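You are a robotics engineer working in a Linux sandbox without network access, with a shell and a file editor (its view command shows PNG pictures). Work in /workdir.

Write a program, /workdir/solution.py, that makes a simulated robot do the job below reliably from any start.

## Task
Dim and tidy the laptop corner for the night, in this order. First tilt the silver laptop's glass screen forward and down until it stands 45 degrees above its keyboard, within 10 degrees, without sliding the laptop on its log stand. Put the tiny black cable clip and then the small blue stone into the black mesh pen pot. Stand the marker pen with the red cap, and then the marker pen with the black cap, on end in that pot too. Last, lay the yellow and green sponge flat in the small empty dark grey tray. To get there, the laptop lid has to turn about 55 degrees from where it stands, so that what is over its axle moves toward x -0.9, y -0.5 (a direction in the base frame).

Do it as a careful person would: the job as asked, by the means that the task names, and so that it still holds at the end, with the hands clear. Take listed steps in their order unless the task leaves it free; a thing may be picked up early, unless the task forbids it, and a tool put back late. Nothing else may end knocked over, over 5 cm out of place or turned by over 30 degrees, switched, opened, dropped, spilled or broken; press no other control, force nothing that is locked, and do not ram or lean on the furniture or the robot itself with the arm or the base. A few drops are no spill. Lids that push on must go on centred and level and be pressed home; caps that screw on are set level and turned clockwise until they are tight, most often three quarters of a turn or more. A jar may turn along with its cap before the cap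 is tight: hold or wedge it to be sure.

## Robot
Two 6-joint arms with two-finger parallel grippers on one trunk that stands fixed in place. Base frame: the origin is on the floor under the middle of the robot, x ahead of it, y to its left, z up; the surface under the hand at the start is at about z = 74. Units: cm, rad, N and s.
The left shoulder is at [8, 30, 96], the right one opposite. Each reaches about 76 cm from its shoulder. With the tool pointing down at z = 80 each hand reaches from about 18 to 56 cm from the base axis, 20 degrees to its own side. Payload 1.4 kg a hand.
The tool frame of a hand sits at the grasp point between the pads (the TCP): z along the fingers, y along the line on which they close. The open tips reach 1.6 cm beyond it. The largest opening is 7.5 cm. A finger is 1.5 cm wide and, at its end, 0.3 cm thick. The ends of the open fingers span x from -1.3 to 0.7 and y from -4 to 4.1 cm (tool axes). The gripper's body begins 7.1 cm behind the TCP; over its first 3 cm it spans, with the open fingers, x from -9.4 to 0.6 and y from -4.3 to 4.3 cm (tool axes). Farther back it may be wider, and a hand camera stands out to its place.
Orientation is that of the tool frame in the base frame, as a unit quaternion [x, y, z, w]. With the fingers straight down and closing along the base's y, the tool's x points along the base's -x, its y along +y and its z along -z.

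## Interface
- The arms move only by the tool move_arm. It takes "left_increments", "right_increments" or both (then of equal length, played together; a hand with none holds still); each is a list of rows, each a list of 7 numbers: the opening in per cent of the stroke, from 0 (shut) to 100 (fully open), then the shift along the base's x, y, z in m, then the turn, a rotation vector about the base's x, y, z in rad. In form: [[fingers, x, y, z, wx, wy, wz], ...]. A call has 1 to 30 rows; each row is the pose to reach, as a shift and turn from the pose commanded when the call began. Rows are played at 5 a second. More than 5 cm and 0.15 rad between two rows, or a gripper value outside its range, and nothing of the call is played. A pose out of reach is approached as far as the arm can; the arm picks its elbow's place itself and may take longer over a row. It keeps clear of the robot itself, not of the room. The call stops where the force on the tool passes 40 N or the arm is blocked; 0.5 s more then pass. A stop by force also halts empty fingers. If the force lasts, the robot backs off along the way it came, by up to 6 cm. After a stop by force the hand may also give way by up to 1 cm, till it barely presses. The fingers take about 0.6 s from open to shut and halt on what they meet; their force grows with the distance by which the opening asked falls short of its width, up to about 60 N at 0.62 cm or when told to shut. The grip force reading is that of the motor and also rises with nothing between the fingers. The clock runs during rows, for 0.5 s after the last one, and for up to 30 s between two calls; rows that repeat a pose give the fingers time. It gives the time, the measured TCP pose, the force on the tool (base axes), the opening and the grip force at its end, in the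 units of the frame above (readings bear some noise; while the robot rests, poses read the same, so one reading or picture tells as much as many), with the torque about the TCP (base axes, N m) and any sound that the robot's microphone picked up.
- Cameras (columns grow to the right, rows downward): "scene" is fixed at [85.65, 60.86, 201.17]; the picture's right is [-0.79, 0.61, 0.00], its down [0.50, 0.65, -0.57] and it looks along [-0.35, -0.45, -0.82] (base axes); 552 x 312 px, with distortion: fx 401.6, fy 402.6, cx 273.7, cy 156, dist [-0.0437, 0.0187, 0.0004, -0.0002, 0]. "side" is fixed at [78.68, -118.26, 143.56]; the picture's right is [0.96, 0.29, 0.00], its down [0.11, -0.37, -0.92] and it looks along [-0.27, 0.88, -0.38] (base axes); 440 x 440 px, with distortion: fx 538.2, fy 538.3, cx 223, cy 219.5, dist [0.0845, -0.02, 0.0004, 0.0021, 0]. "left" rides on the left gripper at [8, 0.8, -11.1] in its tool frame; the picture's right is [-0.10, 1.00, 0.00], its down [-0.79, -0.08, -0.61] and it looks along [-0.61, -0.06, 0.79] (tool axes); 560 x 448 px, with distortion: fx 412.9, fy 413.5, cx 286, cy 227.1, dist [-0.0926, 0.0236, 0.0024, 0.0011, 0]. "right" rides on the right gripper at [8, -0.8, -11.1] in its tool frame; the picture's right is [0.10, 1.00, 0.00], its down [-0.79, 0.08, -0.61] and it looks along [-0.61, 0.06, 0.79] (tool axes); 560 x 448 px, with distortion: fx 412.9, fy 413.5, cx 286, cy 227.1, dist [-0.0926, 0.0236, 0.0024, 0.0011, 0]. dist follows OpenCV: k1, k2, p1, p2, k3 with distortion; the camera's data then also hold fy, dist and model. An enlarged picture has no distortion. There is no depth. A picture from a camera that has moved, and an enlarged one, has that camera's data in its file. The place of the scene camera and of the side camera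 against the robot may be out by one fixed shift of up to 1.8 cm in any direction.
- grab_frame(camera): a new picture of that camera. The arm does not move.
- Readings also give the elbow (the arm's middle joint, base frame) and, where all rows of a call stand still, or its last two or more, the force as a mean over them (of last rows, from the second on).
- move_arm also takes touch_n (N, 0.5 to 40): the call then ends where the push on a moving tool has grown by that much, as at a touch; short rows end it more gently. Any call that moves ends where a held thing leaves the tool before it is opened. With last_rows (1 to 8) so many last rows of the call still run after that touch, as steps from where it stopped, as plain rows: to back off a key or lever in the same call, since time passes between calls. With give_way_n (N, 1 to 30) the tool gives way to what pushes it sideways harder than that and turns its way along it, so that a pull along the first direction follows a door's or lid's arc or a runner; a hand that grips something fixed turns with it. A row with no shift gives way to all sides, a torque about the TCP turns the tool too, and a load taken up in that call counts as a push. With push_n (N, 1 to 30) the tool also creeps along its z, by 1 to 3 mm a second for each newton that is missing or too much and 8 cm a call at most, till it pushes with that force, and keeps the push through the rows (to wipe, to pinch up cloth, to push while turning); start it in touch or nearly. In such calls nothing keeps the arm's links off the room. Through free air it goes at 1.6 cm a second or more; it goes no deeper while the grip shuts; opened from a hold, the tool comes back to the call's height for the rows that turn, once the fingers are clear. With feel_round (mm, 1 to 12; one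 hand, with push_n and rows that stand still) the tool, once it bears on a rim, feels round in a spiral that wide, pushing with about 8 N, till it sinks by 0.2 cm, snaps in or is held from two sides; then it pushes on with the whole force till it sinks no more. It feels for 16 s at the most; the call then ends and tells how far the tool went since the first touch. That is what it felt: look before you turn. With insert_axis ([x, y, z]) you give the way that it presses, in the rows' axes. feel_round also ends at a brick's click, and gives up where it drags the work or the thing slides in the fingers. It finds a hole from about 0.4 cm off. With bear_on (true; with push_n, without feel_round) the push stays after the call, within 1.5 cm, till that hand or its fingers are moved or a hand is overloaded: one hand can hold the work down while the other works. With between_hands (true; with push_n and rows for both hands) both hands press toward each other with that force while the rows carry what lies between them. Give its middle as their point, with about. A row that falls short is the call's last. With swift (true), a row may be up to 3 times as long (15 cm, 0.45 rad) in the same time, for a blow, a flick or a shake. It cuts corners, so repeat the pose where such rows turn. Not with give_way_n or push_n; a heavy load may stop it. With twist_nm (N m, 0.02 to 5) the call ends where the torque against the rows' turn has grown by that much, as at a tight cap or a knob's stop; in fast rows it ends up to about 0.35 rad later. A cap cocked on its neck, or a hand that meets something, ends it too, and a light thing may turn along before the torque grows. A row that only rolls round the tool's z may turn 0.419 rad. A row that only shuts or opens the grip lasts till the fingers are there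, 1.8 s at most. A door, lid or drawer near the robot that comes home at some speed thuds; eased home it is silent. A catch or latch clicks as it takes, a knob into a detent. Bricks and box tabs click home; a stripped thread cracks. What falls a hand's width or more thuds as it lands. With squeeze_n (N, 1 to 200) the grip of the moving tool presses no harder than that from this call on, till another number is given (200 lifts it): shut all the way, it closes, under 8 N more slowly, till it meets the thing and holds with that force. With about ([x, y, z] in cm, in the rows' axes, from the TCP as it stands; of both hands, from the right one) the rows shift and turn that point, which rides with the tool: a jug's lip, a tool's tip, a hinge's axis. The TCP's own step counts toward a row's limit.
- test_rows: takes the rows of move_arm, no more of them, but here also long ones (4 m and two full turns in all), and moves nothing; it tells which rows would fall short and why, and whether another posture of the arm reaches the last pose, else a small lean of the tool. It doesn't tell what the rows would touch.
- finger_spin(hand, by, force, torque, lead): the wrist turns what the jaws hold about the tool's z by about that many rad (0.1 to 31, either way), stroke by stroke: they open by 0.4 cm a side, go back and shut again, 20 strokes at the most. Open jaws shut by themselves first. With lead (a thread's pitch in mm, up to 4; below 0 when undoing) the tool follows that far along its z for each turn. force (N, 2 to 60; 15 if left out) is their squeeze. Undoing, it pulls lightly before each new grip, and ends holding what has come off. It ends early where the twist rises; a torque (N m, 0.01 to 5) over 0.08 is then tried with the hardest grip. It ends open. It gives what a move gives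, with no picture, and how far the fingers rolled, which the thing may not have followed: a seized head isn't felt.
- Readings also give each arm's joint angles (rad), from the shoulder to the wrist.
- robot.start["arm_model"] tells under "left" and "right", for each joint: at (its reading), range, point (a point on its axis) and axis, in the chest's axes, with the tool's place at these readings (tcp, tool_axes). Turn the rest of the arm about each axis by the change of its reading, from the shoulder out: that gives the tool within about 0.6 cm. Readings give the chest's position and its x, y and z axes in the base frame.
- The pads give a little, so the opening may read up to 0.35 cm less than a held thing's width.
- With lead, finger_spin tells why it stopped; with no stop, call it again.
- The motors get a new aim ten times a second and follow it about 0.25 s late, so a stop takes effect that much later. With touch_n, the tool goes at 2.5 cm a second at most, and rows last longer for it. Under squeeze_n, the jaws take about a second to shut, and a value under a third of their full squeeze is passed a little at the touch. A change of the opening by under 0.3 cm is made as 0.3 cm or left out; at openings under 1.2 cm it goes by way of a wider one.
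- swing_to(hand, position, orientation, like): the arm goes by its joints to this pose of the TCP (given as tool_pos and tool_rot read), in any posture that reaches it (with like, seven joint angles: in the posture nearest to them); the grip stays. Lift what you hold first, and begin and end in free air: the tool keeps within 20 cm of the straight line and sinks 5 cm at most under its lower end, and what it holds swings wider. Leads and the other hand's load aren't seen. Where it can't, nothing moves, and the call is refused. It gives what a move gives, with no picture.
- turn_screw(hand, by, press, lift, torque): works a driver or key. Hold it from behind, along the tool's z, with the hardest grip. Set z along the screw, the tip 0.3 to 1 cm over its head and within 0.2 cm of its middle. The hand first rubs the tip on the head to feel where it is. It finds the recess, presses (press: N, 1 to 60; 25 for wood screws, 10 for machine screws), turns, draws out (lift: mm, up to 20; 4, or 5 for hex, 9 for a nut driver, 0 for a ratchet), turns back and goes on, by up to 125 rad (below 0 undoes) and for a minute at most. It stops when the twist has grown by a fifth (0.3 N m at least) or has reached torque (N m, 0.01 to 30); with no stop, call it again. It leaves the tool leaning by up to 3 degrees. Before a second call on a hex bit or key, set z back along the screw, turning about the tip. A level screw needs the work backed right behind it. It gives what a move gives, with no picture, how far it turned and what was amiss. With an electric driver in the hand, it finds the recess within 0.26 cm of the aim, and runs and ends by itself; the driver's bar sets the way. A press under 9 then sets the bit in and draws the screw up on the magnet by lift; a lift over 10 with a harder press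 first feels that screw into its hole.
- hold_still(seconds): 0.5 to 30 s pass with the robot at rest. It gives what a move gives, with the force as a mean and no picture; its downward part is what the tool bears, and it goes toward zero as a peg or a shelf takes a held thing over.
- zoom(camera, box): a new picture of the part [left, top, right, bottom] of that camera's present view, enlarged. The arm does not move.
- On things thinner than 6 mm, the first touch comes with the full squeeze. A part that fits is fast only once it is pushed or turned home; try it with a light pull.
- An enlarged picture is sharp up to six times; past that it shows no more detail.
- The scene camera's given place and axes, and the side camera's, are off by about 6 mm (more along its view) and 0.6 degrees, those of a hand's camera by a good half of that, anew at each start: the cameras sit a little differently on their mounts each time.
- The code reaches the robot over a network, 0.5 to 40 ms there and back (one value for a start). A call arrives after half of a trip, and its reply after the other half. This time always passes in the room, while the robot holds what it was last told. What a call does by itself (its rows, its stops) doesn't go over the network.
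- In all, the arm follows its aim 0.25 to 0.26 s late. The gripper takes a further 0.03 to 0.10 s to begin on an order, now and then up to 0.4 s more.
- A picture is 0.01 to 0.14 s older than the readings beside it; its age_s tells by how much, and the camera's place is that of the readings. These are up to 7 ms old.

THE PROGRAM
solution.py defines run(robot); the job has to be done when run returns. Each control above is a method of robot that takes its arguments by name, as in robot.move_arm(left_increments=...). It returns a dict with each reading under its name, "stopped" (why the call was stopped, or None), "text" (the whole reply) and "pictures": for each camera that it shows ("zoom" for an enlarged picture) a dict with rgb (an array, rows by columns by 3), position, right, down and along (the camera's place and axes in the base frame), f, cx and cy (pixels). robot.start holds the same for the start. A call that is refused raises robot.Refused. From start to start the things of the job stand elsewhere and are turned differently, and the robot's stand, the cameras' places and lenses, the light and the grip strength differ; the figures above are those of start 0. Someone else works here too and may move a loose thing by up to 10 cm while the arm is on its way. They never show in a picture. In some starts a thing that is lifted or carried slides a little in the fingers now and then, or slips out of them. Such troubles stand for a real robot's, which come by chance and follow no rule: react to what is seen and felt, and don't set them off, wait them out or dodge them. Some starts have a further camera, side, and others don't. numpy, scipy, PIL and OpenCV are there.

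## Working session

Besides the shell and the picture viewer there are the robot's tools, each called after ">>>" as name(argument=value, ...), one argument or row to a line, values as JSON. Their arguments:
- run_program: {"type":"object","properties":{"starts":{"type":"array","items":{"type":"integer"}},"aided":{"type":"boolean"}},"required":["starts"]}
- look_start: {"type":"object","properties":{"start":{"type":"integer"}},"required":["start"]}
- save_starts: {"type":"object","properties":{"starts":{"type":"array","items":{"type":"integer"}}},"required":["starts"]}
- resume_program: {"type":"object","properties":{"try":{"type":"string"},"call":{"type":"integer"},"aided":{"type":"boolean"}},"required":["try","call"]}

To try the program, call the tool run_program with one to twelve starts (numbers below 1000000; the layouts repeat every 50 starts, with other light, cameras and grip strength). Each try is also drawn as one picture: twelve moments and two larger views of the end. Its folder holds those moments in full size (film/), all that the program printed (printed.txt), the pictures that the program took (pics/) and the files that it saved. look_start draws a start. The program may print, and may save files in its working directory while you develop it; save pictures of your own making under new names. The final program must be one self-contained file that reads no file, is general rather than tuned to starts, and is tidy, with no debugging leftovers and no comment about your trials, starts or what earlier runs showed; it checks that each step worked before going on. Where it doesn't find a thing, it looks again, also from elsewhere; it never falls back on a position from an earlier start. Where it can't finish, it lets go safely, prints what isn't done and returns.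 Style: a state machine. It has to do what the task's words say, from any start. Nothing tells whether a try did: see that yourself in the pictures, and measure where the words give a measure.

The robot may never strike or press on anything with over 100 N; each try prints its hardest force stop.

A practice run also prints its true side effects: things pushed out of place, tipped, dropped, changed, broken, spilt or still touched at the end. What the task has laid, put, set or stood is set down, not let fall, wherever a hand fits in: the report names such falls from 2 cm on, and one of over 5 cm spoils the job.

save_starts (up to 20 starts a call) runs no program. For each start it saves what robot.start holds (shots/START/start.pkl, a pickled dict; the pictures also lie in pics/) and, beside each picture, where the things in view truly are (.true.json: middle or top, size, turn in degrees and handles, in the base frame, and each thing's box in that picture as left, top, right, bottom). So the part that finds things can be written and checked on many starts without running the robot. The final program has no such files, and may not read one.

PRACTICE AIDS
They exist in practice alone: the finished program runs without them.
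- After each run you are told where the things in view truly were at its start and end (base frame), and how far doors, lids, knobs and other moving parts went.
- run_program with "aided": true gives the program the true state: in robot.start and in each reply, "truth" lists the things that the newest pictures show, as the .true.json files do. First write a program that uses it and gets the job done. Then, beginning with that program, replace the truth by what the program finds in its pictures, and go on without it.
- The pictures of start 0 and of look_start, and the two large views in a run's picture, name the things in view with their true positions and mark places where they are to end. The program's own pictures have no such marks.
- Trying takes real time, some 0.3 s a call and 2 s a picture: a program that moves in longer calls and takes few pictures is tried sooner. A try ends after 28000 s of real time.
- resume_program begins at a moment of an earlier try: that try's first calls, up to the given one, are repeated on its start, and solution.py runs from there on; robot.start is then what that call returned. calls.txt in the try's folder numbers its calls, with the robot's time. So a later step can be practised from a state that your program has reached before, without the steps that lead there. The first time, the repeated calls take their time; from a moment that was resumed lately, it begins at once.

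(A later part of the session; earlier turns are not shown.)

View /workdir/view/a.png

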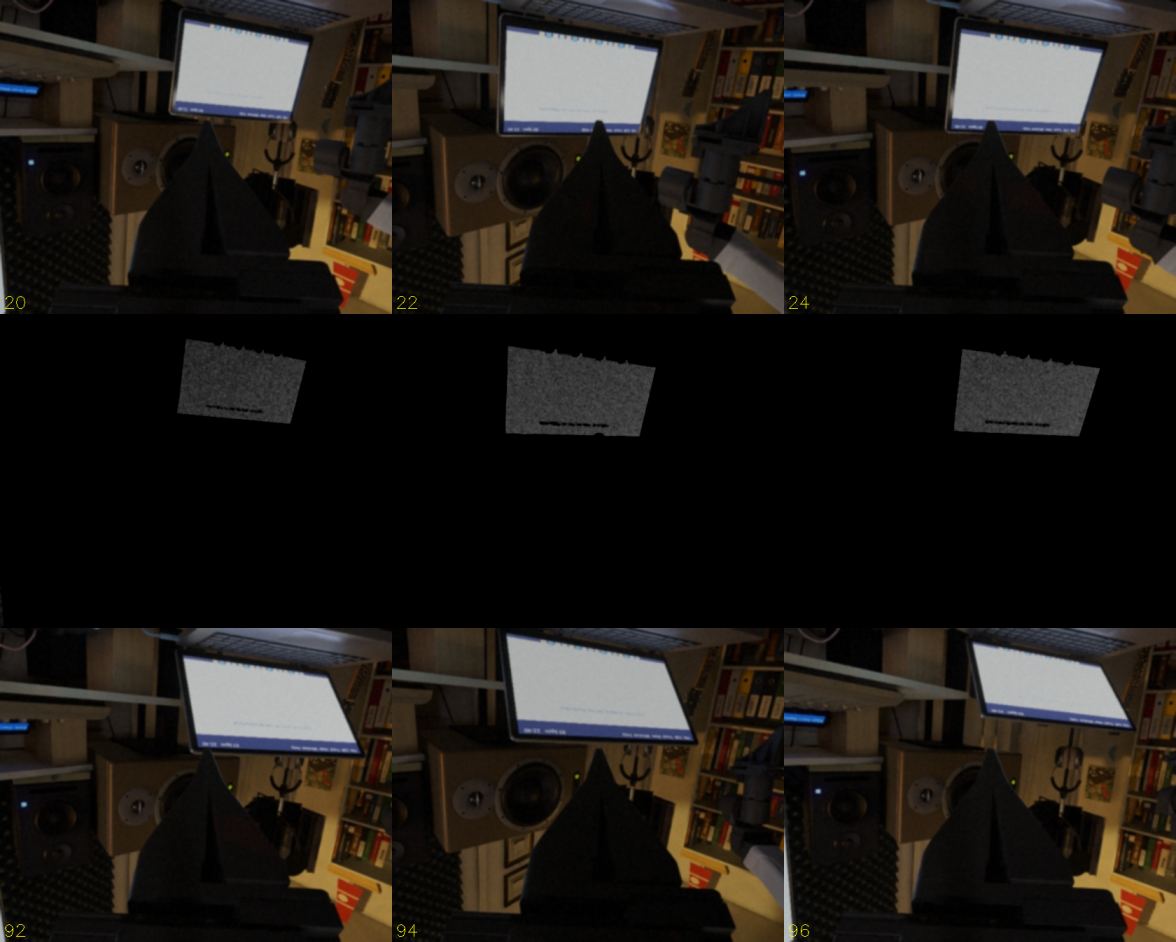

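```bash
cd /workdir && cat build.sh && wc -l src/*.py && cat src/p3_vision.py
```

```text
#!/bin/sh
# ./build.sh [final | RUN CALL [STATE]]   (EXP=x1.py STOP=approach in the environment)
cd /workdir; cat src/p*.py > main.py; python3 -c "import ast;ast.parse(open('main.py').read())"
if [ "$1" = final ]; then cp main.py solution.py; exit; fi
cp dev/wrap.py solution.py
if [ -n "$2" ]; then sed -i "s/^RESUME=None/RESUME=('$1',$2,'$3')/" solution.py; fi
if [ -n "$EXP" ]; then sed -i "s/^EXP=None/EXP='$EXP'/" solution.py; fi
if [ -n "$STOP" ]; then sed -i "s/^STOP=None/STOP='$STOP'/" solution.py; fi
   117 src/p1_geometry.py
   240 src/p2_arm.py
   611 src/p3_vision.py
   221 src/p4_scene.py
   445 src/p5_plans.py
   528 src/p6_job.py
  2162 total
# ----------------------------------------------------------------------------------- things

@dataclass(frozen=True, eq=False)
class Part:
    """A convex part of a thing."""
    points: np.ndarray
    colour: str                      # the map that shows its inside ...
    cue: str = "light"               # ... and the one that rises across its outline
    say: float = 1.0                 # its weight in the thing's match


@dataclass(frozen=True, eq=False)
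class Kind:
    """What a thing looks like, in its own axes; its plainest part comes first."""
    name: str
    parts: tuple
    size: tuple
    yaws: int = 1                    # how many directions are tried in a search ...
    period: float = np.pi            # ... over this angle, after which it looks the same

    @property
    def points(self):
        return np.vstack([part.points for part in self.parts])


MARKER_AXIS, MARKER_END, MARKER_RADIUS = 0.9, 6.72, 0.95
POT_RADIUS, POT_WALL, POT_FLOOR, POT_RIM, POT_HEIGHT = 4.05, 0.22, 0.4, 9.15, 9.8
TRAY_FLOOR, TRAY_INSIDE = 0.3, (12.0, 7.6)
LID_LENGTH, LID_WIDTH, HINGE_HEIGHT = 22.2, 33.0, 84.7
SCREEN_BOTTOM, SCREEN_TOP, SCREEN_WIDTH = 2.0, 21.6, 32.1
PAGE_BOTTOM, PAGE_TOP = 2.6, 19.9                         # the white page on the screen
BARREL = rod(-6.03, 1.92, 0.84, MARKER_AXIS)


def marker_kind(name, colour):
    """A marker lies along x with its cap ahead; a plug of the cap's colour ends its white barrel."""
    parts = (Part(rod(1.95, 6.66, MARKER_RADIUS, MARKER_AXIS), colour, "blue light"),
             Part(rod(-MARKER_END, -6.03, 0.8, MARKER_AXIS), colour, "blue light", say=0.3),
             Part(BARREL, "white", "tone", say=0.7))
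    return Kind(name, parts, (13.5, 1.9, 1.85), yaws=48, period=2 * np.pi)


CLIP = Kind("cable clip", (Part(slab(2.1, 1.5, 0.3, 0.2, 1.05, x=0.05), "black"),
                           Part(slab(0.45, 1.36, 0.2, 1.05, 2.1, x=0.8), "black", say=0.5)),
            (2.2, 1.6, 2.3), yaws=12, period=2 * np.pi)
PEBBLE = np.r_[slab(3.3, 2.6, 1.25, 0.5, 1.6), slab(2.7, 2.0, 0.95, 0.05, 2.2)]
STONE = Kind("blue stone", (Part(PEBBLE, "blue", "red light"),), (3.4, 2.8, 2.4), yaws=6)
RED_MARKER = marker_kind("marker with the red cap", "red")
BLACK_MARKER = marker_kind("marker with the black cap", "black")
MARKERS = (RED_MARKER, BLACK_MARKER)
SPONGE = Kind("sponge", (Part(slab(9.5, 6.5, 0.8, 0.1, 3.0), "sponge", "blue light"),), (9.5, 6.5, 3.2), yaws=12)
# The sponge in the tray, by its green pad or else by its bulk. Here x runs across it, so a side on the rim raises x.
LAID_SPONGES = [Kind("sponge", (Part(slab(6.5, 9.5, 0.8, bottom, 3.1), colour, "not " + colour),), (6.5, 9.5, 3.2))
                for bottom, colour in ((2.55, "green"), (0.1, "sponge"))]
TRAY = Kind("tray", (Part(slab(12.9, 8.4, 0.75, 0.1, 1.4), "grey"),), (12.9, 8.4, 1.5), yaws=18)
POT = Kind("pen pot", (Part(disc(POT_RADIUS, 0.0, 0.9), "mesh"), Part(disc(POT_RADIUS, POT_RIM, POT_HEIGHT), "mesh")),
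           (8.1, 8.1, POT_HEIGHT))
# The lid's axes: x from the hinge to the top edge, y along the hinge, z out of its back.
SCREEN = np.array(list(product((SCREEN_BOTTOM, SCREEN_TOP), (-SCREEN_WIDTH / 2, SCREEN_WIDTH / 2), (0.0,))))
LID = Kind("laptop lid", (Part(SCREEN, "glow", "gloom"),), (LID_LENGTH, LID_WIDTH, 0.5))
DESK_KINDS = (POT, SPONGE, TRAY, RED_MARKER, BLACK_MARKER, STONE, CLIP)

# How far the five numbers of a thing's state may be from where they were first thought to be.
ON_DESK = np.array([30.0, 30.0, 0.03, 1.0, 1e-3])
ON_STAND = np.array([30.0, 30.0, 0.3, 1.0, 1.0])


def thing_pose(state):
    """A thing's pose from its x, y, z, its yaw and the angle by which its x axis is raised."""
    return shift(*state[:3]) @ turn(z=state[3]) @ turn(y=-state[4])


@dataclass(eq=False)
class Thing:
    """A thing at one place. When it has moved, a new Thing takes over."""
    kind: Kind
    state: np.ndarray
    cue: str = None                  # what shows its outline where it does not lie on the bare desk

    def __post_init__(self):
        self.state = np.array(self.state, float)
        self.leeway = ON_STAND if self.kind is LID else ON_DESK
        self.expected = np.r_[self.state[:2], HINGE_HEIGHT if self.kind is LID else DESK, self.state[3:]]

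    @property
    def pose(self):
        return thing_pose(self.state)

    @property
    def motion(self):
        """How it shifts and turns with each number of its state (6 x 5)."""
        motion = np.eye(6, 5)
        motion[3:, 3:] = np.c_[UP, toward(self.state[3] - np.pi / 2)]
        return motion

    def copy(self):
        return replace(self)

    def distance(self, other):
        return np.linalg.norm(self.state[:2] - other.state[:2])

    def resembles(self, other):
        """Whether this may be the other, seen by a camera whose place is only roughly known."""
        turned = wrapped(self.state[3] - other.state[3], self.kind.period)
        return self.distance(other) < 6 and (abs(turned) < 0.4 or self.kind is STONE)

    def covers(self, point, margin):
        return np.all(np.abs(apply(invert(self.pose), point)[:2]) < np.array(self.kind.size[:2]) / 2 + margin)


@dataclass
class Outline:
    """Points of a thing, in its axes, with the edges that a picture shows for them."""
    points: np.ndarray
    normals: np.ndarray
    pixels: np.ndarray
    parts: np.ndarray                # the part that each point belongs to
    tried: np.ndarray                # for each part, how many points were in view
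    shown: float                     # the share of the whole outline that is in view


# --------------------------------------------------------------------------------- pictures

CELL = 0.3
MAP_X, MAP_Y = np.meshgrid(12 + CELL * np.arange(216), -66 + CELL * np.arange(270))
EDGE_NOISE = 2.0


def cells_at(points):
    return (points[:, :2] - [MAP_X[0, 0], MAP_Y[0, 0]]) / CELL


def ramp(values, low, high):
    return np.clip((np.float32(values) - low) / (high - low), 0, 1)


def sample(image, pixels, outside=0):
    """The image's values at these pixels (an array of any shape that ends in column, row)."""
    flat = np.clip(pixels.reshape(len(pixels), -1, 2), -9, 9999).astype(np.float32)
    values = cv2.remap(image, flat[..., 0], flat[..., 1], cv2.INTER_LINEAR, borderValue=outside)
    return values.reshape(pixels.shape[:-1] + image.shape[2:])


def slope(image):
    smooth = cv2.GaussianBlur(image, (0, 0), 1.2)
    return np.dstack([cv2.Sobel(smooth, -1, *order) / 8 for order in ((1, 0), (0, 1))])


def hull(pixels):
    return cv2.convexHull(np.clip(pixels, -5000, 5000).astype(np.float32))


def round_brush(radius):
    return cv2.getStructuringElement(cv2.MORPH_ELLIPSE, (2 * radius + 1,) * 2)


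def project(lens, camera, points):
    local = apply(invert(camera), points)
    return local[..., :2] / np.maximum(local[..., 2:], 1.0) * lens.diagonal()[:2] + lens[:2, 2]


def along_hull(points, pixels):
    """Evenly spread points on the outline of a convex part, and the outline's normals there."""
    start = cv2.convexHull(pixels.astype(np.float32), returnPoints=False)[:, 0]
    end = np.roll(start, -1)
    sides = pixels[end] - pixels[start]
    lengths = np.linalg.norm(sides, axis=1) + 1e-6
    way = np.r_[0, np.cumsum(lengths)]
    count = int(np.clip(way[-1] / 6, 14, 100))
    spots = (np.arange(count) + 0.5) * way[-1] / count
    side = np.searchsorted(way, spots) - 1
    share = ((spots - way[side]) / lengths[side])[:, None]
    normals = sides[side, ::-1] * [1, -1] / lengths[side, None]
    return points[start[side]] * (1 - share) + points[end[side]] * share, normals


def silhouette(arm, camera, parts, margin):
    """The pixels that these convex parts cover, with a margin."""
    mask = np.zeros(arm.picture_size, np.uint8)
    for part in parts:
        cv2.fillConvexPoly(mask, hull(project(arm.lens, camera, part)).astype(np.int32), 1)
    return cv2.dilate(mask, round_brush(margin)).astype(np.float32)


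def hand_parts(width):
    """The fingers and the gripper's body as convex parts in tool axes."""
    fingers = [[(x, side * (width / 2 + y), z) for z, edge, thick in pair
                for x in (edge, FINGER_EDGE) for y in (0, thick)]
               for side in (-1, 1) for pair in zip(FINGER, FINGER[1:])]
    return [*fingers, list(product((-9.7, FINGER_EDGE), (-6, 6), (-5.9, -8)))]


def hand_mask(arm, width, load=()):
    """The pixels that the hand and its load (convex parts in tool axes) may hide."""
    mask = silhouette(arm, arm.camera_mount(), (*hand_parts(width), *load), int(6 + 30 * arm.mount_leeway))
    mask[:3] = mask[-3:] = mask[:, :3] = mask[:, -3:] = 1
    return mask


class View:
    """A picture of a hand's camera, with its colours taken relative to the desk's."""

    def __init__(self, arm, picture, load=()):
        self.arm, self.joints, self.width, self.load = arm, arm.joints, arm.width, load
        self.play = np.zeros(6)
        self.outlines = {}
        self.maps = {}
        self.reset()
        rgb = cv2.undistort(picture["rgb"], arm.lens, np.array(picture.get("dist", np.zeros(5)), float))
        self.rgb = cv2.GaussianBlur(rgb, (0, 0), 1.0)
        self.desk_colour = arm.desk_colour = self.find_desk_colour()

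    def reset(self):
        """Takes the camera's place and the hidden pixels from the arm's present calibration."""
        values = np.r_[self.arm.errors, self.play]
        self.camera, self.motion = self.locate(values), derivative(self.locate, values)
        self.hidden = hand_mask(self.arm, self.width, self.load)

    def locate(self, values):
        errors, play = values[:ARM_ERRORS], values[ARM_ERRORS:]
        return self.arm.tool(self.joints, play, errors) @ self.arm.camera_mount(errors)

    def hide(self, points):
        self.hidden = np.maximum(self.hidden, silhouette(self.arm, self.camera, [points], 5))

    def project(self, points):
        return project(self.arm.lens, self.camera, points)

    def rays(self, pixels):
        return np.c_[pixels, np.ones(len(pixels))] @ np.linalg.inv(self.arm.lens).T @ self.camera[:3, :3].T

    def find_desk_colour(self):
        rows, columns = 4 * np.array(np.nonzero(self.hidden[::4, ::4] == 0))
        rays = self.rays(np.c_[columns, rows])
        spots = self.camera[:3, 3] + rays * (DESK - self.camera[2, 3]) / np.minimum(rays[:, 2:], -0.01)
        on_desk = (spots[:, 0] > 18) & (spots[:, 0] < 64) & (np.abs(spots[:, 1] + 25) < 32)
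        if on_desk.sum() < 1500:
            return self.arm.desk_colour
        colours = self.rgb[rows[on_desk], columns[on_desk]].astype(float)
        brightness = colours[:, 2]
        return np.median(colours[brightness >= 0.8 * np.percentile(brightness, 80)], axis=0) + 1

    def map(self, name):
        """For each pixel, from 0 to 1, how well it has the named colour or quality."""
        if name not in self.maps:
            red, green, blue = cv2.split((self.rgb / self.desk_colour + 0.02).astype(np.float32))
            neutral = ramp(green / blue, 1.45, 1.25) * ramp(red / green, 1.6, 1.35)
            recipes = {
                "light": lambda: (red + green + blue) / 3,
                "red light": lambda: red,
                "blue light": lambda: blue,
                "gloom": lambda: ramp(self.rgb[..., 2], 150, 0),
                "glow": lambda: ramp(self.rgb.min(axis=2), 170, 220),
                "tone": lambda: np.log(self.rgb.astype(np.float32) + 12),
                "slope": lambda: slope(np.log(red + green + blue + 0.1)),
                "red": lambda: ramp(red / green, 1.4, 1.9) * ramp(green / blue, 1.6, 1.3) * ramp(red, .2, .35),
                "green": lambda: ramp(green / red, 1.1, 1.35) * ramp(green / blue, 0.95, 1.1),
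                "not green": lambda: 1 - self.map("green"),
                "yellow": lambda: ramp(green / blue, 1.25, 1.45) * ramp(red / green, 1.55, 1.35) * ramp(blue, .6, .45),
                "sponge": lambda: np.maximum(self.map("green"), self.map("yellow")),
                "not sponge": lambda: 1 - self.map("sponge"),
                "white": lambda: ramp(blue, .4, .6),
                "blueness": lambda: np.log(cv2.blur(blue, (5, 5)) / cv2.blur(red, (5, 5))),
                "grey": lambda: ramp(np.maximum(red, green), .68, .5) * neutral,
                "black": lambda: ramp(np.maximum(red, green), .55, .35) * neutral,
                "mesh": lambda: ramp(cv2.blur(green, (7, 7)), .8, .6),
                "blue": lambda: ramp(green, .65, .45) * ramp(blue / red, 1.0, 1.25),
                "desk": lambda: ramp(blue, .42, .58) * ramp(blue, 1.5, 1.3) * ramp(red / blue, 1.6, 1.35),
            }
            self.maps[name] = recipes[name]()
        return self.maps[name]

    def outline(self, thing, reach):
        """Looks for an edge within `reach` pixels of each of many points round a thing."""
        pose, parts = thing.pose, thing.kind.parts
        projected = [self.project(apply(pose, part.points)) for part in parts]
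        hulls = [hull(pixels) for pixels in projected]
        depths = [np.linalg.norm(apply(pose, part.points.mean(axis=0)) - self.camera[:3, 3]) for part in parts]
        pieces, tried, total = [], np.zeros(len(parts)), 0
        for index, part in enumerate(parts):
            points, normals = along_hull(part.points, projected[index])
            pixels = self.project(apply(pose, points))
            covers = [cover for other, cover, depth in zip(parts, hulls, depths)
                      if other is not part and (other.colour == part.colour or depth < depths[index])]
            bare = np.array([all(cv2.pointPolygonTest(cover, pixel, True) < 1.5 for cover in covers)
                             for pixel in pixels.tolist()])
            offsets, found, in_view = self.edges(thing.cue or part.cue, pixels, normals, reach)
            found, in_view = found & bare, in_view & bare
            pieces.append((points[found], normals[found], (pixels + offsets[:, None] * normals)[found],
                           np.full(found.sum(), index)))
            tried[index], total = in_view.sum(), total + bare.sum()
        return Outline(*map(np.concatenate, zip(*pieces)), tried, tried.sum() / max(total, 1))

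    def edges(self, cue, pixels, normals, reach):
        """Along each normal: where the cue rises most, whether that is an edge, whether in view."""
        across = np.arange(-reach - 3, reach + 3.1, 0.5)
< truncated lines 313-362 >
...parts[0]
        pixels = self.project(apply(thing.pose, part.points))
        inner = pixels.mean(axis=0) + np.array([.2, .45, .7])[:, None, None] * (pixels - pixels.mean(axis=0))
        return sample(self.map(part.colour), inner)[sample(self.hidden, inner, outside=1) == 0]

    def spill(self, thing):
        """How well points just outside a thing, where they are in view, have its colour."""
        points = apply(thing.pose, thing.kind.points)
        edge, normals = along_hull(points, self.project(points))
        scale = self.arm.lens[0, 0] / np.linalg.norm(thing.state[:3] - self.camera[:3, 3])
        around = self.project(edge) + 0.7 * scale * normals
        return sample(self.map(thing.kind.parts[0].colour), around)[sample(self.hidden, around, outside=1) == 0]

    def shows(self, points):
        """The share of these points that lie in the clear part of the picture."""
        return np.mean(sample(self.hidden, self.project(points), outside=1) == 0)

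    def sees(self, thing):
        return self.shows(apply(thing.pose, thing.kind.points))


def weights(errors, scale):
    """Weights that give little say to edges which lie far off."""
    return 1 / (1 + (errors / scale) ** 2) / EDGE_NOISE ** 2


def refine(thing, views, reaches, leeway):
    """Moves a thing, within a leeway round where it is, till its outline fits these pictures."""
    start = thing.state.copy()
    for reach in reaches:
        outlines = [view.outline(thing, reach) for view in views]
        for _ in range(3):
            matrix, pull = np.diag(leeway ** -2.0), (thing.state - start) / leeway ** 2
            for view, outline in zip(views, outlines):
                errors, rows, _ = view.misfit(outline, thing)
                weighted = rows.T * weights(errors, max(reach / 3, 1))
                matrix, pull = matrix + weighted @ rows, pull + weighted @ errors
            thing.state -= np.linalg.solve(matrix, pull)
    return thing


def edge_match(thing, views):
    """From 0 to 1, how well these pictures bear out a thing's edges."""
    count = len(thing.kind.parts)
    support, tried, shown = np.zeros(count), np.zeros(count), 0.0
    for view in views:
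        outline = view.outline(thing, 4)
        scale = view.arm.lens[0, 0] / np.linalg.norm(thing.state[:3] - view.camera[:3, 3])
        near = np.exp(-(view.misfit(outline, thing)[0] / max(0.15 * scale, 2.2)) ** 4)
        support += np.bincount(outline.parts, near, count)
        tried += outline.tried
        shown += outline.shown
    say = np.minimum(tried, 8) * [part.say for part in thing.kind.parts]
    return (support / np.maximum(tried, 1)) @ say / max(say.sum(), 1) * min(1.0, shown + 0.45)


def match(thing, views):
    """From 0 to 1, how well these pictures bear out a thing's edges and colour."""
    colours = np.concatenate([view.colours(thing) for view in views])
    quality = edge_match(thing, views) * (min(1.0, colours.mean() / 0.6) if len(colours) >= 8 else 0.65)
    if thing.kind in (CLIP, STONE):
        quality *= 1 - np.clip(2.5 * np.concatenate([view.spill(thing) for view in views] + [[0.0]]).mean() - 0.1, 0, 1)
    return quality


def fit_rim(pot, views, span, lift=0.0):
    """Moves the pot, by up to `span` sideways and `lift` up or down, to where these pictures show its
    rim best, and tells from 0 to 1 how well they show it there."""
    for step in (0.16, 0.05):
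        level, upright = (step * np.arange(-round(limit / step), round(limit / step) + 1) for limit in (span, lift))
        offsets = np.array(list(product(level, level, upright)))
        bands, shown = np.sum([view.rim_bands(pot.state[:3], offsets) for view in views], axis=0)
        quality = bands / (0.8 * shown + 2)
        pot.state[:3] += offsets[quality.argmax()]
        span, lift = 0.2, min(lift, 0.15)
    return quality.max()


def fit(thing, views, leeway):
    """Moves a thing to where these pictures show it, near where it is, and tells how well they show it."""
    if thing.kind is POT:
        return fit_rim(thing, views, 1.8, min(2 * leeway[2], 0.8))
    return match(refine(thing, views, (12, 7, 4), leeway), views)


def from_above(views, colour, height):
    """For each view, a colour laid on a level plane in the cells of the desk's map, and where it shows."""
    cells = np.dstack([MAP_X, MAP_Y, np.full(MAP_X.shape, height)])
    pixels = [view.project(cells) for view in views]
    return (np.array([sample(view.map(colour), at) for view, at in zip(views, pixels)]),
            np.array([1 - sample(view.hidden, at, outside=1) for view, at in zip(views, pixels)]))


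def evidence(views, colour, height):
    """For each cell of the map, from -1 to 1, whether the views agree that it has this colour."""
    values, shown = from_above(views, colour, height)
    return ((2 * values - 1) * shown).sum(axis=0) / np.maximum(shown.sum(axis=0), 1)


@lru_cache(maxsize=None)
def footprint(kind, yaw):
    """The spectrum of a filter that gives 1 where a thing lies on the map with bare desk round it."""
    middle = np.array(MAP_X.shape[::-1]) // 2
    kernel = np.zeros(MAP_X.shape, np.float32)
    for part, weight in zip(kind.parts, (0.7, 0.3) if kind in MARKERS else (1.0,)):
        inside = np.zeros(kernel.shape, np.uint8)
        corners = hull(apply(turn(z=yaw), part.points)[:, :2] / CELL + middle)
        cv2.fillConvexPoly(inside, (corners * 16).astype(np.int32), 1, shift=4)
        distance = cv2.distanceTransform(1 - inside, cv2.DIST_L2, 3) * CELL
        around = (distance > 0.5) & (distance < 1.3)
        kernel += weight * (inside / inside.sum() - around / around.sum()) / 2
    return fft.rfft2(fft.ifftshift(kernel)).conj()


def search(kind, views, most=5):
    """The places on the desk where these pictures may show a thing, as (match, Thing), the best first.
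    The sponge, told by its green pad, may also lie propped on the tray or at the desk's edge."""
    body = kind.parts[0]
    levels = (0.5, 4.5, 8.5) if kind is POT else (body.points[:, 2].mean(),)
    seen = fft.rfft2(np.min([evidence(views, body.colour, DESK + level) for level in levels], axis=0))
    yaws = np.arange(kind.yaws) * kind.period / kind.yaws
    scores = np.array([fft.irfft2(seen * footprint(kind, yaw)) for yaw in yaws])
    best, finds = scores.max(axis=0), []
    for _ in range(most):
        cell = np.unravel_index(best.argmax(), best.shape)
        if best[cell] < 0.3:
            break
        best[np.hypot(MAP_X - MAP_X[cell], MAP_Y - MAP_Y[cell]) < 0.6 * kind.size[1] + 1] = 0
        yaw = yaws[scores[:, cell[0], cell[1]].argmax()]
        seeds = [Thing(kind, (MAP_X[cell], MAP_Y[cell], DESK, yaw + extra, 0))
                 for extra in np.arange(0, kind.period - 0.1, np.pi / 2 if kind is CLIP else np.pi)]
        useful = sorted(views, key=lambda view: -view.sees(seeds[0]))[:5]
        leeway = np.array([1.0, 1.0, 0.6 if len(views) == 1 else 0.1, 0.4, 1e-3])
        options = [(fit(seed, useful, leeway), seed) for seed in seeds]
        if kind is SPONGE and len(views) > 1 and options[0][0] < 0.7 and evidence(views, "green", DESK + 3)[cell] > 0:
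            propped = [Thing(kind, (MAP_X[cell], MAP_Y[cell], DESK + 0.8, yaw + extra, pitch), "not sponge")
                       for extra, pitch in product((0, -0.4, 0.4), (0, -0.25, 0.25))]
            options += [(fit(seed, useful, np.array([1, 1, 1, 0.3, 0.2])) - 0.1, seed) for seed in propped]
        finds.append(max(options, key=lambda option: option[0]))
    return sorted(finds, key=lambda find: -find[0])


def search_lid(view):
    """The lid whose lit screen fits this picture best, and how well. The camera is turned to agree with it."""
    lit = ((view.map("glow") > 0.5) & (view.hidden == 0)).astype(np.uint8)
    border = cv2.dilate(view.hidden, round_brush(3))
    middle = np.array([PAGE_TOP + PAGE_BOTTOM, 0]) / 2
    half = np.array([PAGE_TOP - PAGE_BOTTOM, SCREEN_WIDTH]) / 2
    camera, finds = view.camera, [(0.0, None, view.camera)]

    def off_the_page(values, rays):
        back = invert(thing_pose(values))
        eye, slant = apply(back, camera[:3, 3]), rays @ (back @ turn(*values[5:]))[:3, :3].T
        depth = -eye[2] / slant[:, 2]
        beyond = (np.abs(eye[:2] + depth[:, None] * slant[:, :2] - middle) - half).max(axis=1)
        return np.r_[beyond * 50 / np.abs(depth), 3 * (values[2] - HINGE_HEIGHT), 4 * values[5:]]

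    for contour in cv2.findContours(lit, cv2.RETR_EXTERNAL, cv2.CHAIN_APPROX_NONE)[0]:
        view.camera, area, pixels = camera, cv2.contourArea(contour), contour[::4, 0].astype(float)
        rays, ray = view.rays(pixels[sample(border, pixels) == 0]), view.rays(pixels.mean(axis=0)[None])[0]
        if area < 4000 or len(rays) < 30:
            continue
        centre = camera[:3, 3] + ray * view.arm.lens[0, 0] * np.sqrt(3 * half.prod() / area)
        for angle, slant in product((50 * DEG, 100 * DEG), (-0.5, 0.0, 0.5)):
            yaw = np.arctan2(-ray[1], -ray[0]) + slant
            hinge = centre - middle[0] * np.cos(angle) * toward(yaw)
            values = least_squares(off_the_page, (*hinge[:2], HINGE_HEIGHT, yaw, angle, 0, 0), args=(rays,),
                                   loss="soft_l1", f_scale=0.3, max_nfev=40).x
            values[3:5] %= 2 * np.pi
            if 0.2 < values[4] < 2.3 and np.linalg.norm(values[5:]) < 0.25:
                view.camera = moved(camera, np.r_[0, 0, 0, values[5:], 0])
                lid = refine(Thing(LID, values[:5]), [view], (12, 7, 4), np.array([3, 3, 1.5, 0.2, 0.2]))
                finds.append((match(lid, [view]), lid, view.camera))
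    quality, lid, view.camera = max(finds, key=lambda find: find[0])
    return quality, lid


FLOOR_SPOTS = np.array([(*spot, 0) for spot in product(np.arange(-3, 3.1, 0.25), repeat=2) if np.hypot(*spot) < 3])


def floor_odds(view, pot):
    """For the stone and for the clip, the log odds by this picture that it lies at each spot of the pot's floor.
    The stone is bluer than the floor and the clip darker; what is much lighter or redder stands before them."""
    def around(image, height, radii):
        patch = np.vstack([ring(radius, 10, height) for radius in radii])
        return sample(image, view.project(pot.state[:3] + FLOOR_SPOTS[:, None] + patch)).mean(axis=1)

    floor = view.project(pot.state[:3] + FLOOR_SPOTS + UP)
    light, blue = (image - np.median(sample(image, floor))
                   for image in (np.log(cv2.blur(view.map("light"), (5, 5))), view.map("blueness")))
    clear = 1 - np.maximum(view.hidden, cv2.dilate(np.float32((light > 0.6) | (blue < -0.25)), round_brush(3)))
    floor = floor[sample(clear, floor) > 0.99]
    if len(floor) < 30:
        return np.zeros((2, len(FLOOR_SPOTS)))
    bluer = np.tanh((blue - np.percentile(sample(blue, floor), 35)) / 0.2) - 0.35
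    darker = np.tanh((np.median(sample(light, floor)) - light) / 0.3)
    darker *= silhouette(view.arm, view.camera, [pot.state[:3] + ring(3.4, 24, POT_FLOOR)], 0)
    return np.array([6 * around(clear * bluer, 1.7, (0.6, 1.1, 1.3)), 3 * around(clear * darker, 0.8, (0.4, 0.9, 1.0))])


def search_standing(kind, foot_end, views, pot, before):
    """How well these pictures show a marker that stands in the pot, and points along its axis from the pot's
    middle. Of places that fit about as well, the one nearest to the points before is taken."""
    along = np.linspace(0.4, 2 * MARKER_END - 0.4, len(before))
    coloured = np.abs(foot_end * (MARKER_END - along) + 2) > 4

    def judge(lines):
        feet, axes = lines[:, :1], np.diff(lines, axis=1)
        points = feet + along[:, None] * axes / np.linalg.norm(axes, axis=2, keepdims=True)
        total, seen = 0, 0
        for view in views:
            across = np.cross(axes, pot.state[:3] + feet - view.camera[:3, 3])
            across /= np.linalg.norm(across, axis=2, keepdims=True)
            pixels = [view.project(pot.state[:3] + points + offset * across) for offset in (-0.55, 0.55, -1.2, 1.2)]
            inside = [np.where(coloured, sample(view.map(kind.parts[0].colour), at), sample(view.map("white"), at))
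                      for at in pixels[:2]]
            tones = [sample(view.map("tone"), at) for at in pixels]
            steps = [np.tanh(np.linalg.norm(tones[side] - tones[side + 2], axis=2) / 0.5) for side in (0, 1)]
            shown = sample(view.hidden, pixels[0], outside=1) == 0
            total += (np.minimum(*inside) * (steps[0] + steps[1]) / 2 * shown).sum(axis=1)
            seen += shown.sum(axis=1)
        quality = total / np.maximum(seen, 0.6 * len(along) * len(views))
        strayed = np.linalg.norm((points - before)[:, [0, -1]], axis=2)
        return np.argsort(strayed @ (0.04, 0.015) - quality), quality, points

    spots = [spot for spot in product(np.arange(-3, 3.1, 0.5), repeat=2) if np.hypot(*spot) < 3.1]
    coarse = np.array([[(*foot, POT_FLOOR + lift), (*rest, POT_HEIGHT)] for foot, rest, lift in product(spots, spots, (0, 2.2))])
    nudges = np.array(list(product(product((-0.2, 0, 0.2), (-0.2, 0, 0.2), (0,)), repeat=2)))
    order, quality, points = judge((coarse[judge(coarse)[0][:30], None] + nudges).reshape(-1, 2, 3))
    return quality[order[0]], points[order[0]]


def search_tray(views, tray):
    """The sponge in or over the tray, as one of LAID_SPONGES, or None."""
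    for kind in LAID_SPONGES:
        seeds = [Thing(kind, (*apply(tray.pose, (x, y, TRAY_FLOOR + z)), tray.state[3] + np.pi / 2, 0))
                 for x, y, z in product((0, -1.5, 1.5), (0, -1, 1), (0, 2.5))]
        quality, sponge = max(((fit(seed, views, np.array([1, 1, 1, 0.2, 0.3])), seed) for seed in seeds),
                              key=lambda find: find[0])
        print("laid", round(quality, 2), sponge.state - tray.state, end=" ")
        if quality > SURE:
            return sponge
    return None


def find_fingertips(views):
    """Corrects a camera's place on its hand by where these pictures show the open fingers' tips."""
    arm = views[0].arm
    brightest = np.sort([view.map("light") for view in views], axis=0)[-2]
    tips = np.array([(FINGER_EDGE, side * (views[0].width / 2 + 0.23), TIP) for side in (-1, 1)])
    seen = []
    for guess in project(arm.lens, arm.mount, tips).astype(int):
        left, top = guess - 50
        _, labels = cv2.connectedComponents((brightest[top:top + 100, left:left + 100] < 0.6).astype(np.uint8))
        rows, columns = np.nonzero(labels == np.bincount(labels[-1], labels[-1] > 0).argmax())
        if not 5 < rows.min() < 90 or columns[rows < rows.min() + 10].std() > 5:
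            return
        seen.append((left + columns[rows < rows.min() + 3].mean(), top + rows.min() - 0.5))
    offset = least_squares(lambda by: (project(arm.lens, shift(*by) @ arm.mount, tips) - seen).ravel(),
                           np.zeros(3)).x
    if np.linalg.norm(offset) < 2:
        arm.mount, arm.mount_leeway = shift(*offset) @ arm.mount, 0.1
        for view in views:
            view.reset()
```

```bash
cd /workdir && cat dev/t88.py && ls runs | tail -50
```

```text
from off import *
G=Log('040_start68'); F=[i for i in G.frames() if G.state(i) in('find_lid','check_lid')]; print(F)
ims=[];ms=[]
for i in F[:3]+F[-3:]:
    v=G.view(i); q,l=search_lid(v); print(i,round(q,2),l and l.state, np.percentile(v.rgb.min(axis=2),[90,95,99]))
    ims.append(raw(v,str(i),1)); ms.append(cv2.cvtColor((v.map('glow')*255).astype(np.uint8),cv2.COLOR_GRAY2BGR))
sheet(ims[:3]+ms[:3]+ims[3:],3,.7)
026_start27
026_start30
026_start32
026_start33
026_start38
026_start7
027_start13
027_start22
027_start28
027_start38
027_start5
027_start8
028_start28
029_start28
030_start28
031_start28
032_start11
032_start14
032_start17
032_start21
032_start28
032_start6
033_start14
034_start24
034_start25
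034_start26
034_start29
034_start31
034_start34
035_start31
035_start34
035_start35
035_start36
035_start37
035_start39
036_start0
036_start1
036_start12
036_start36
036_start4
036_start53
037_start1
038_start1
039_start0
040_start52
040_start55
040_start59
040_start65
040_start66
040_start68
```

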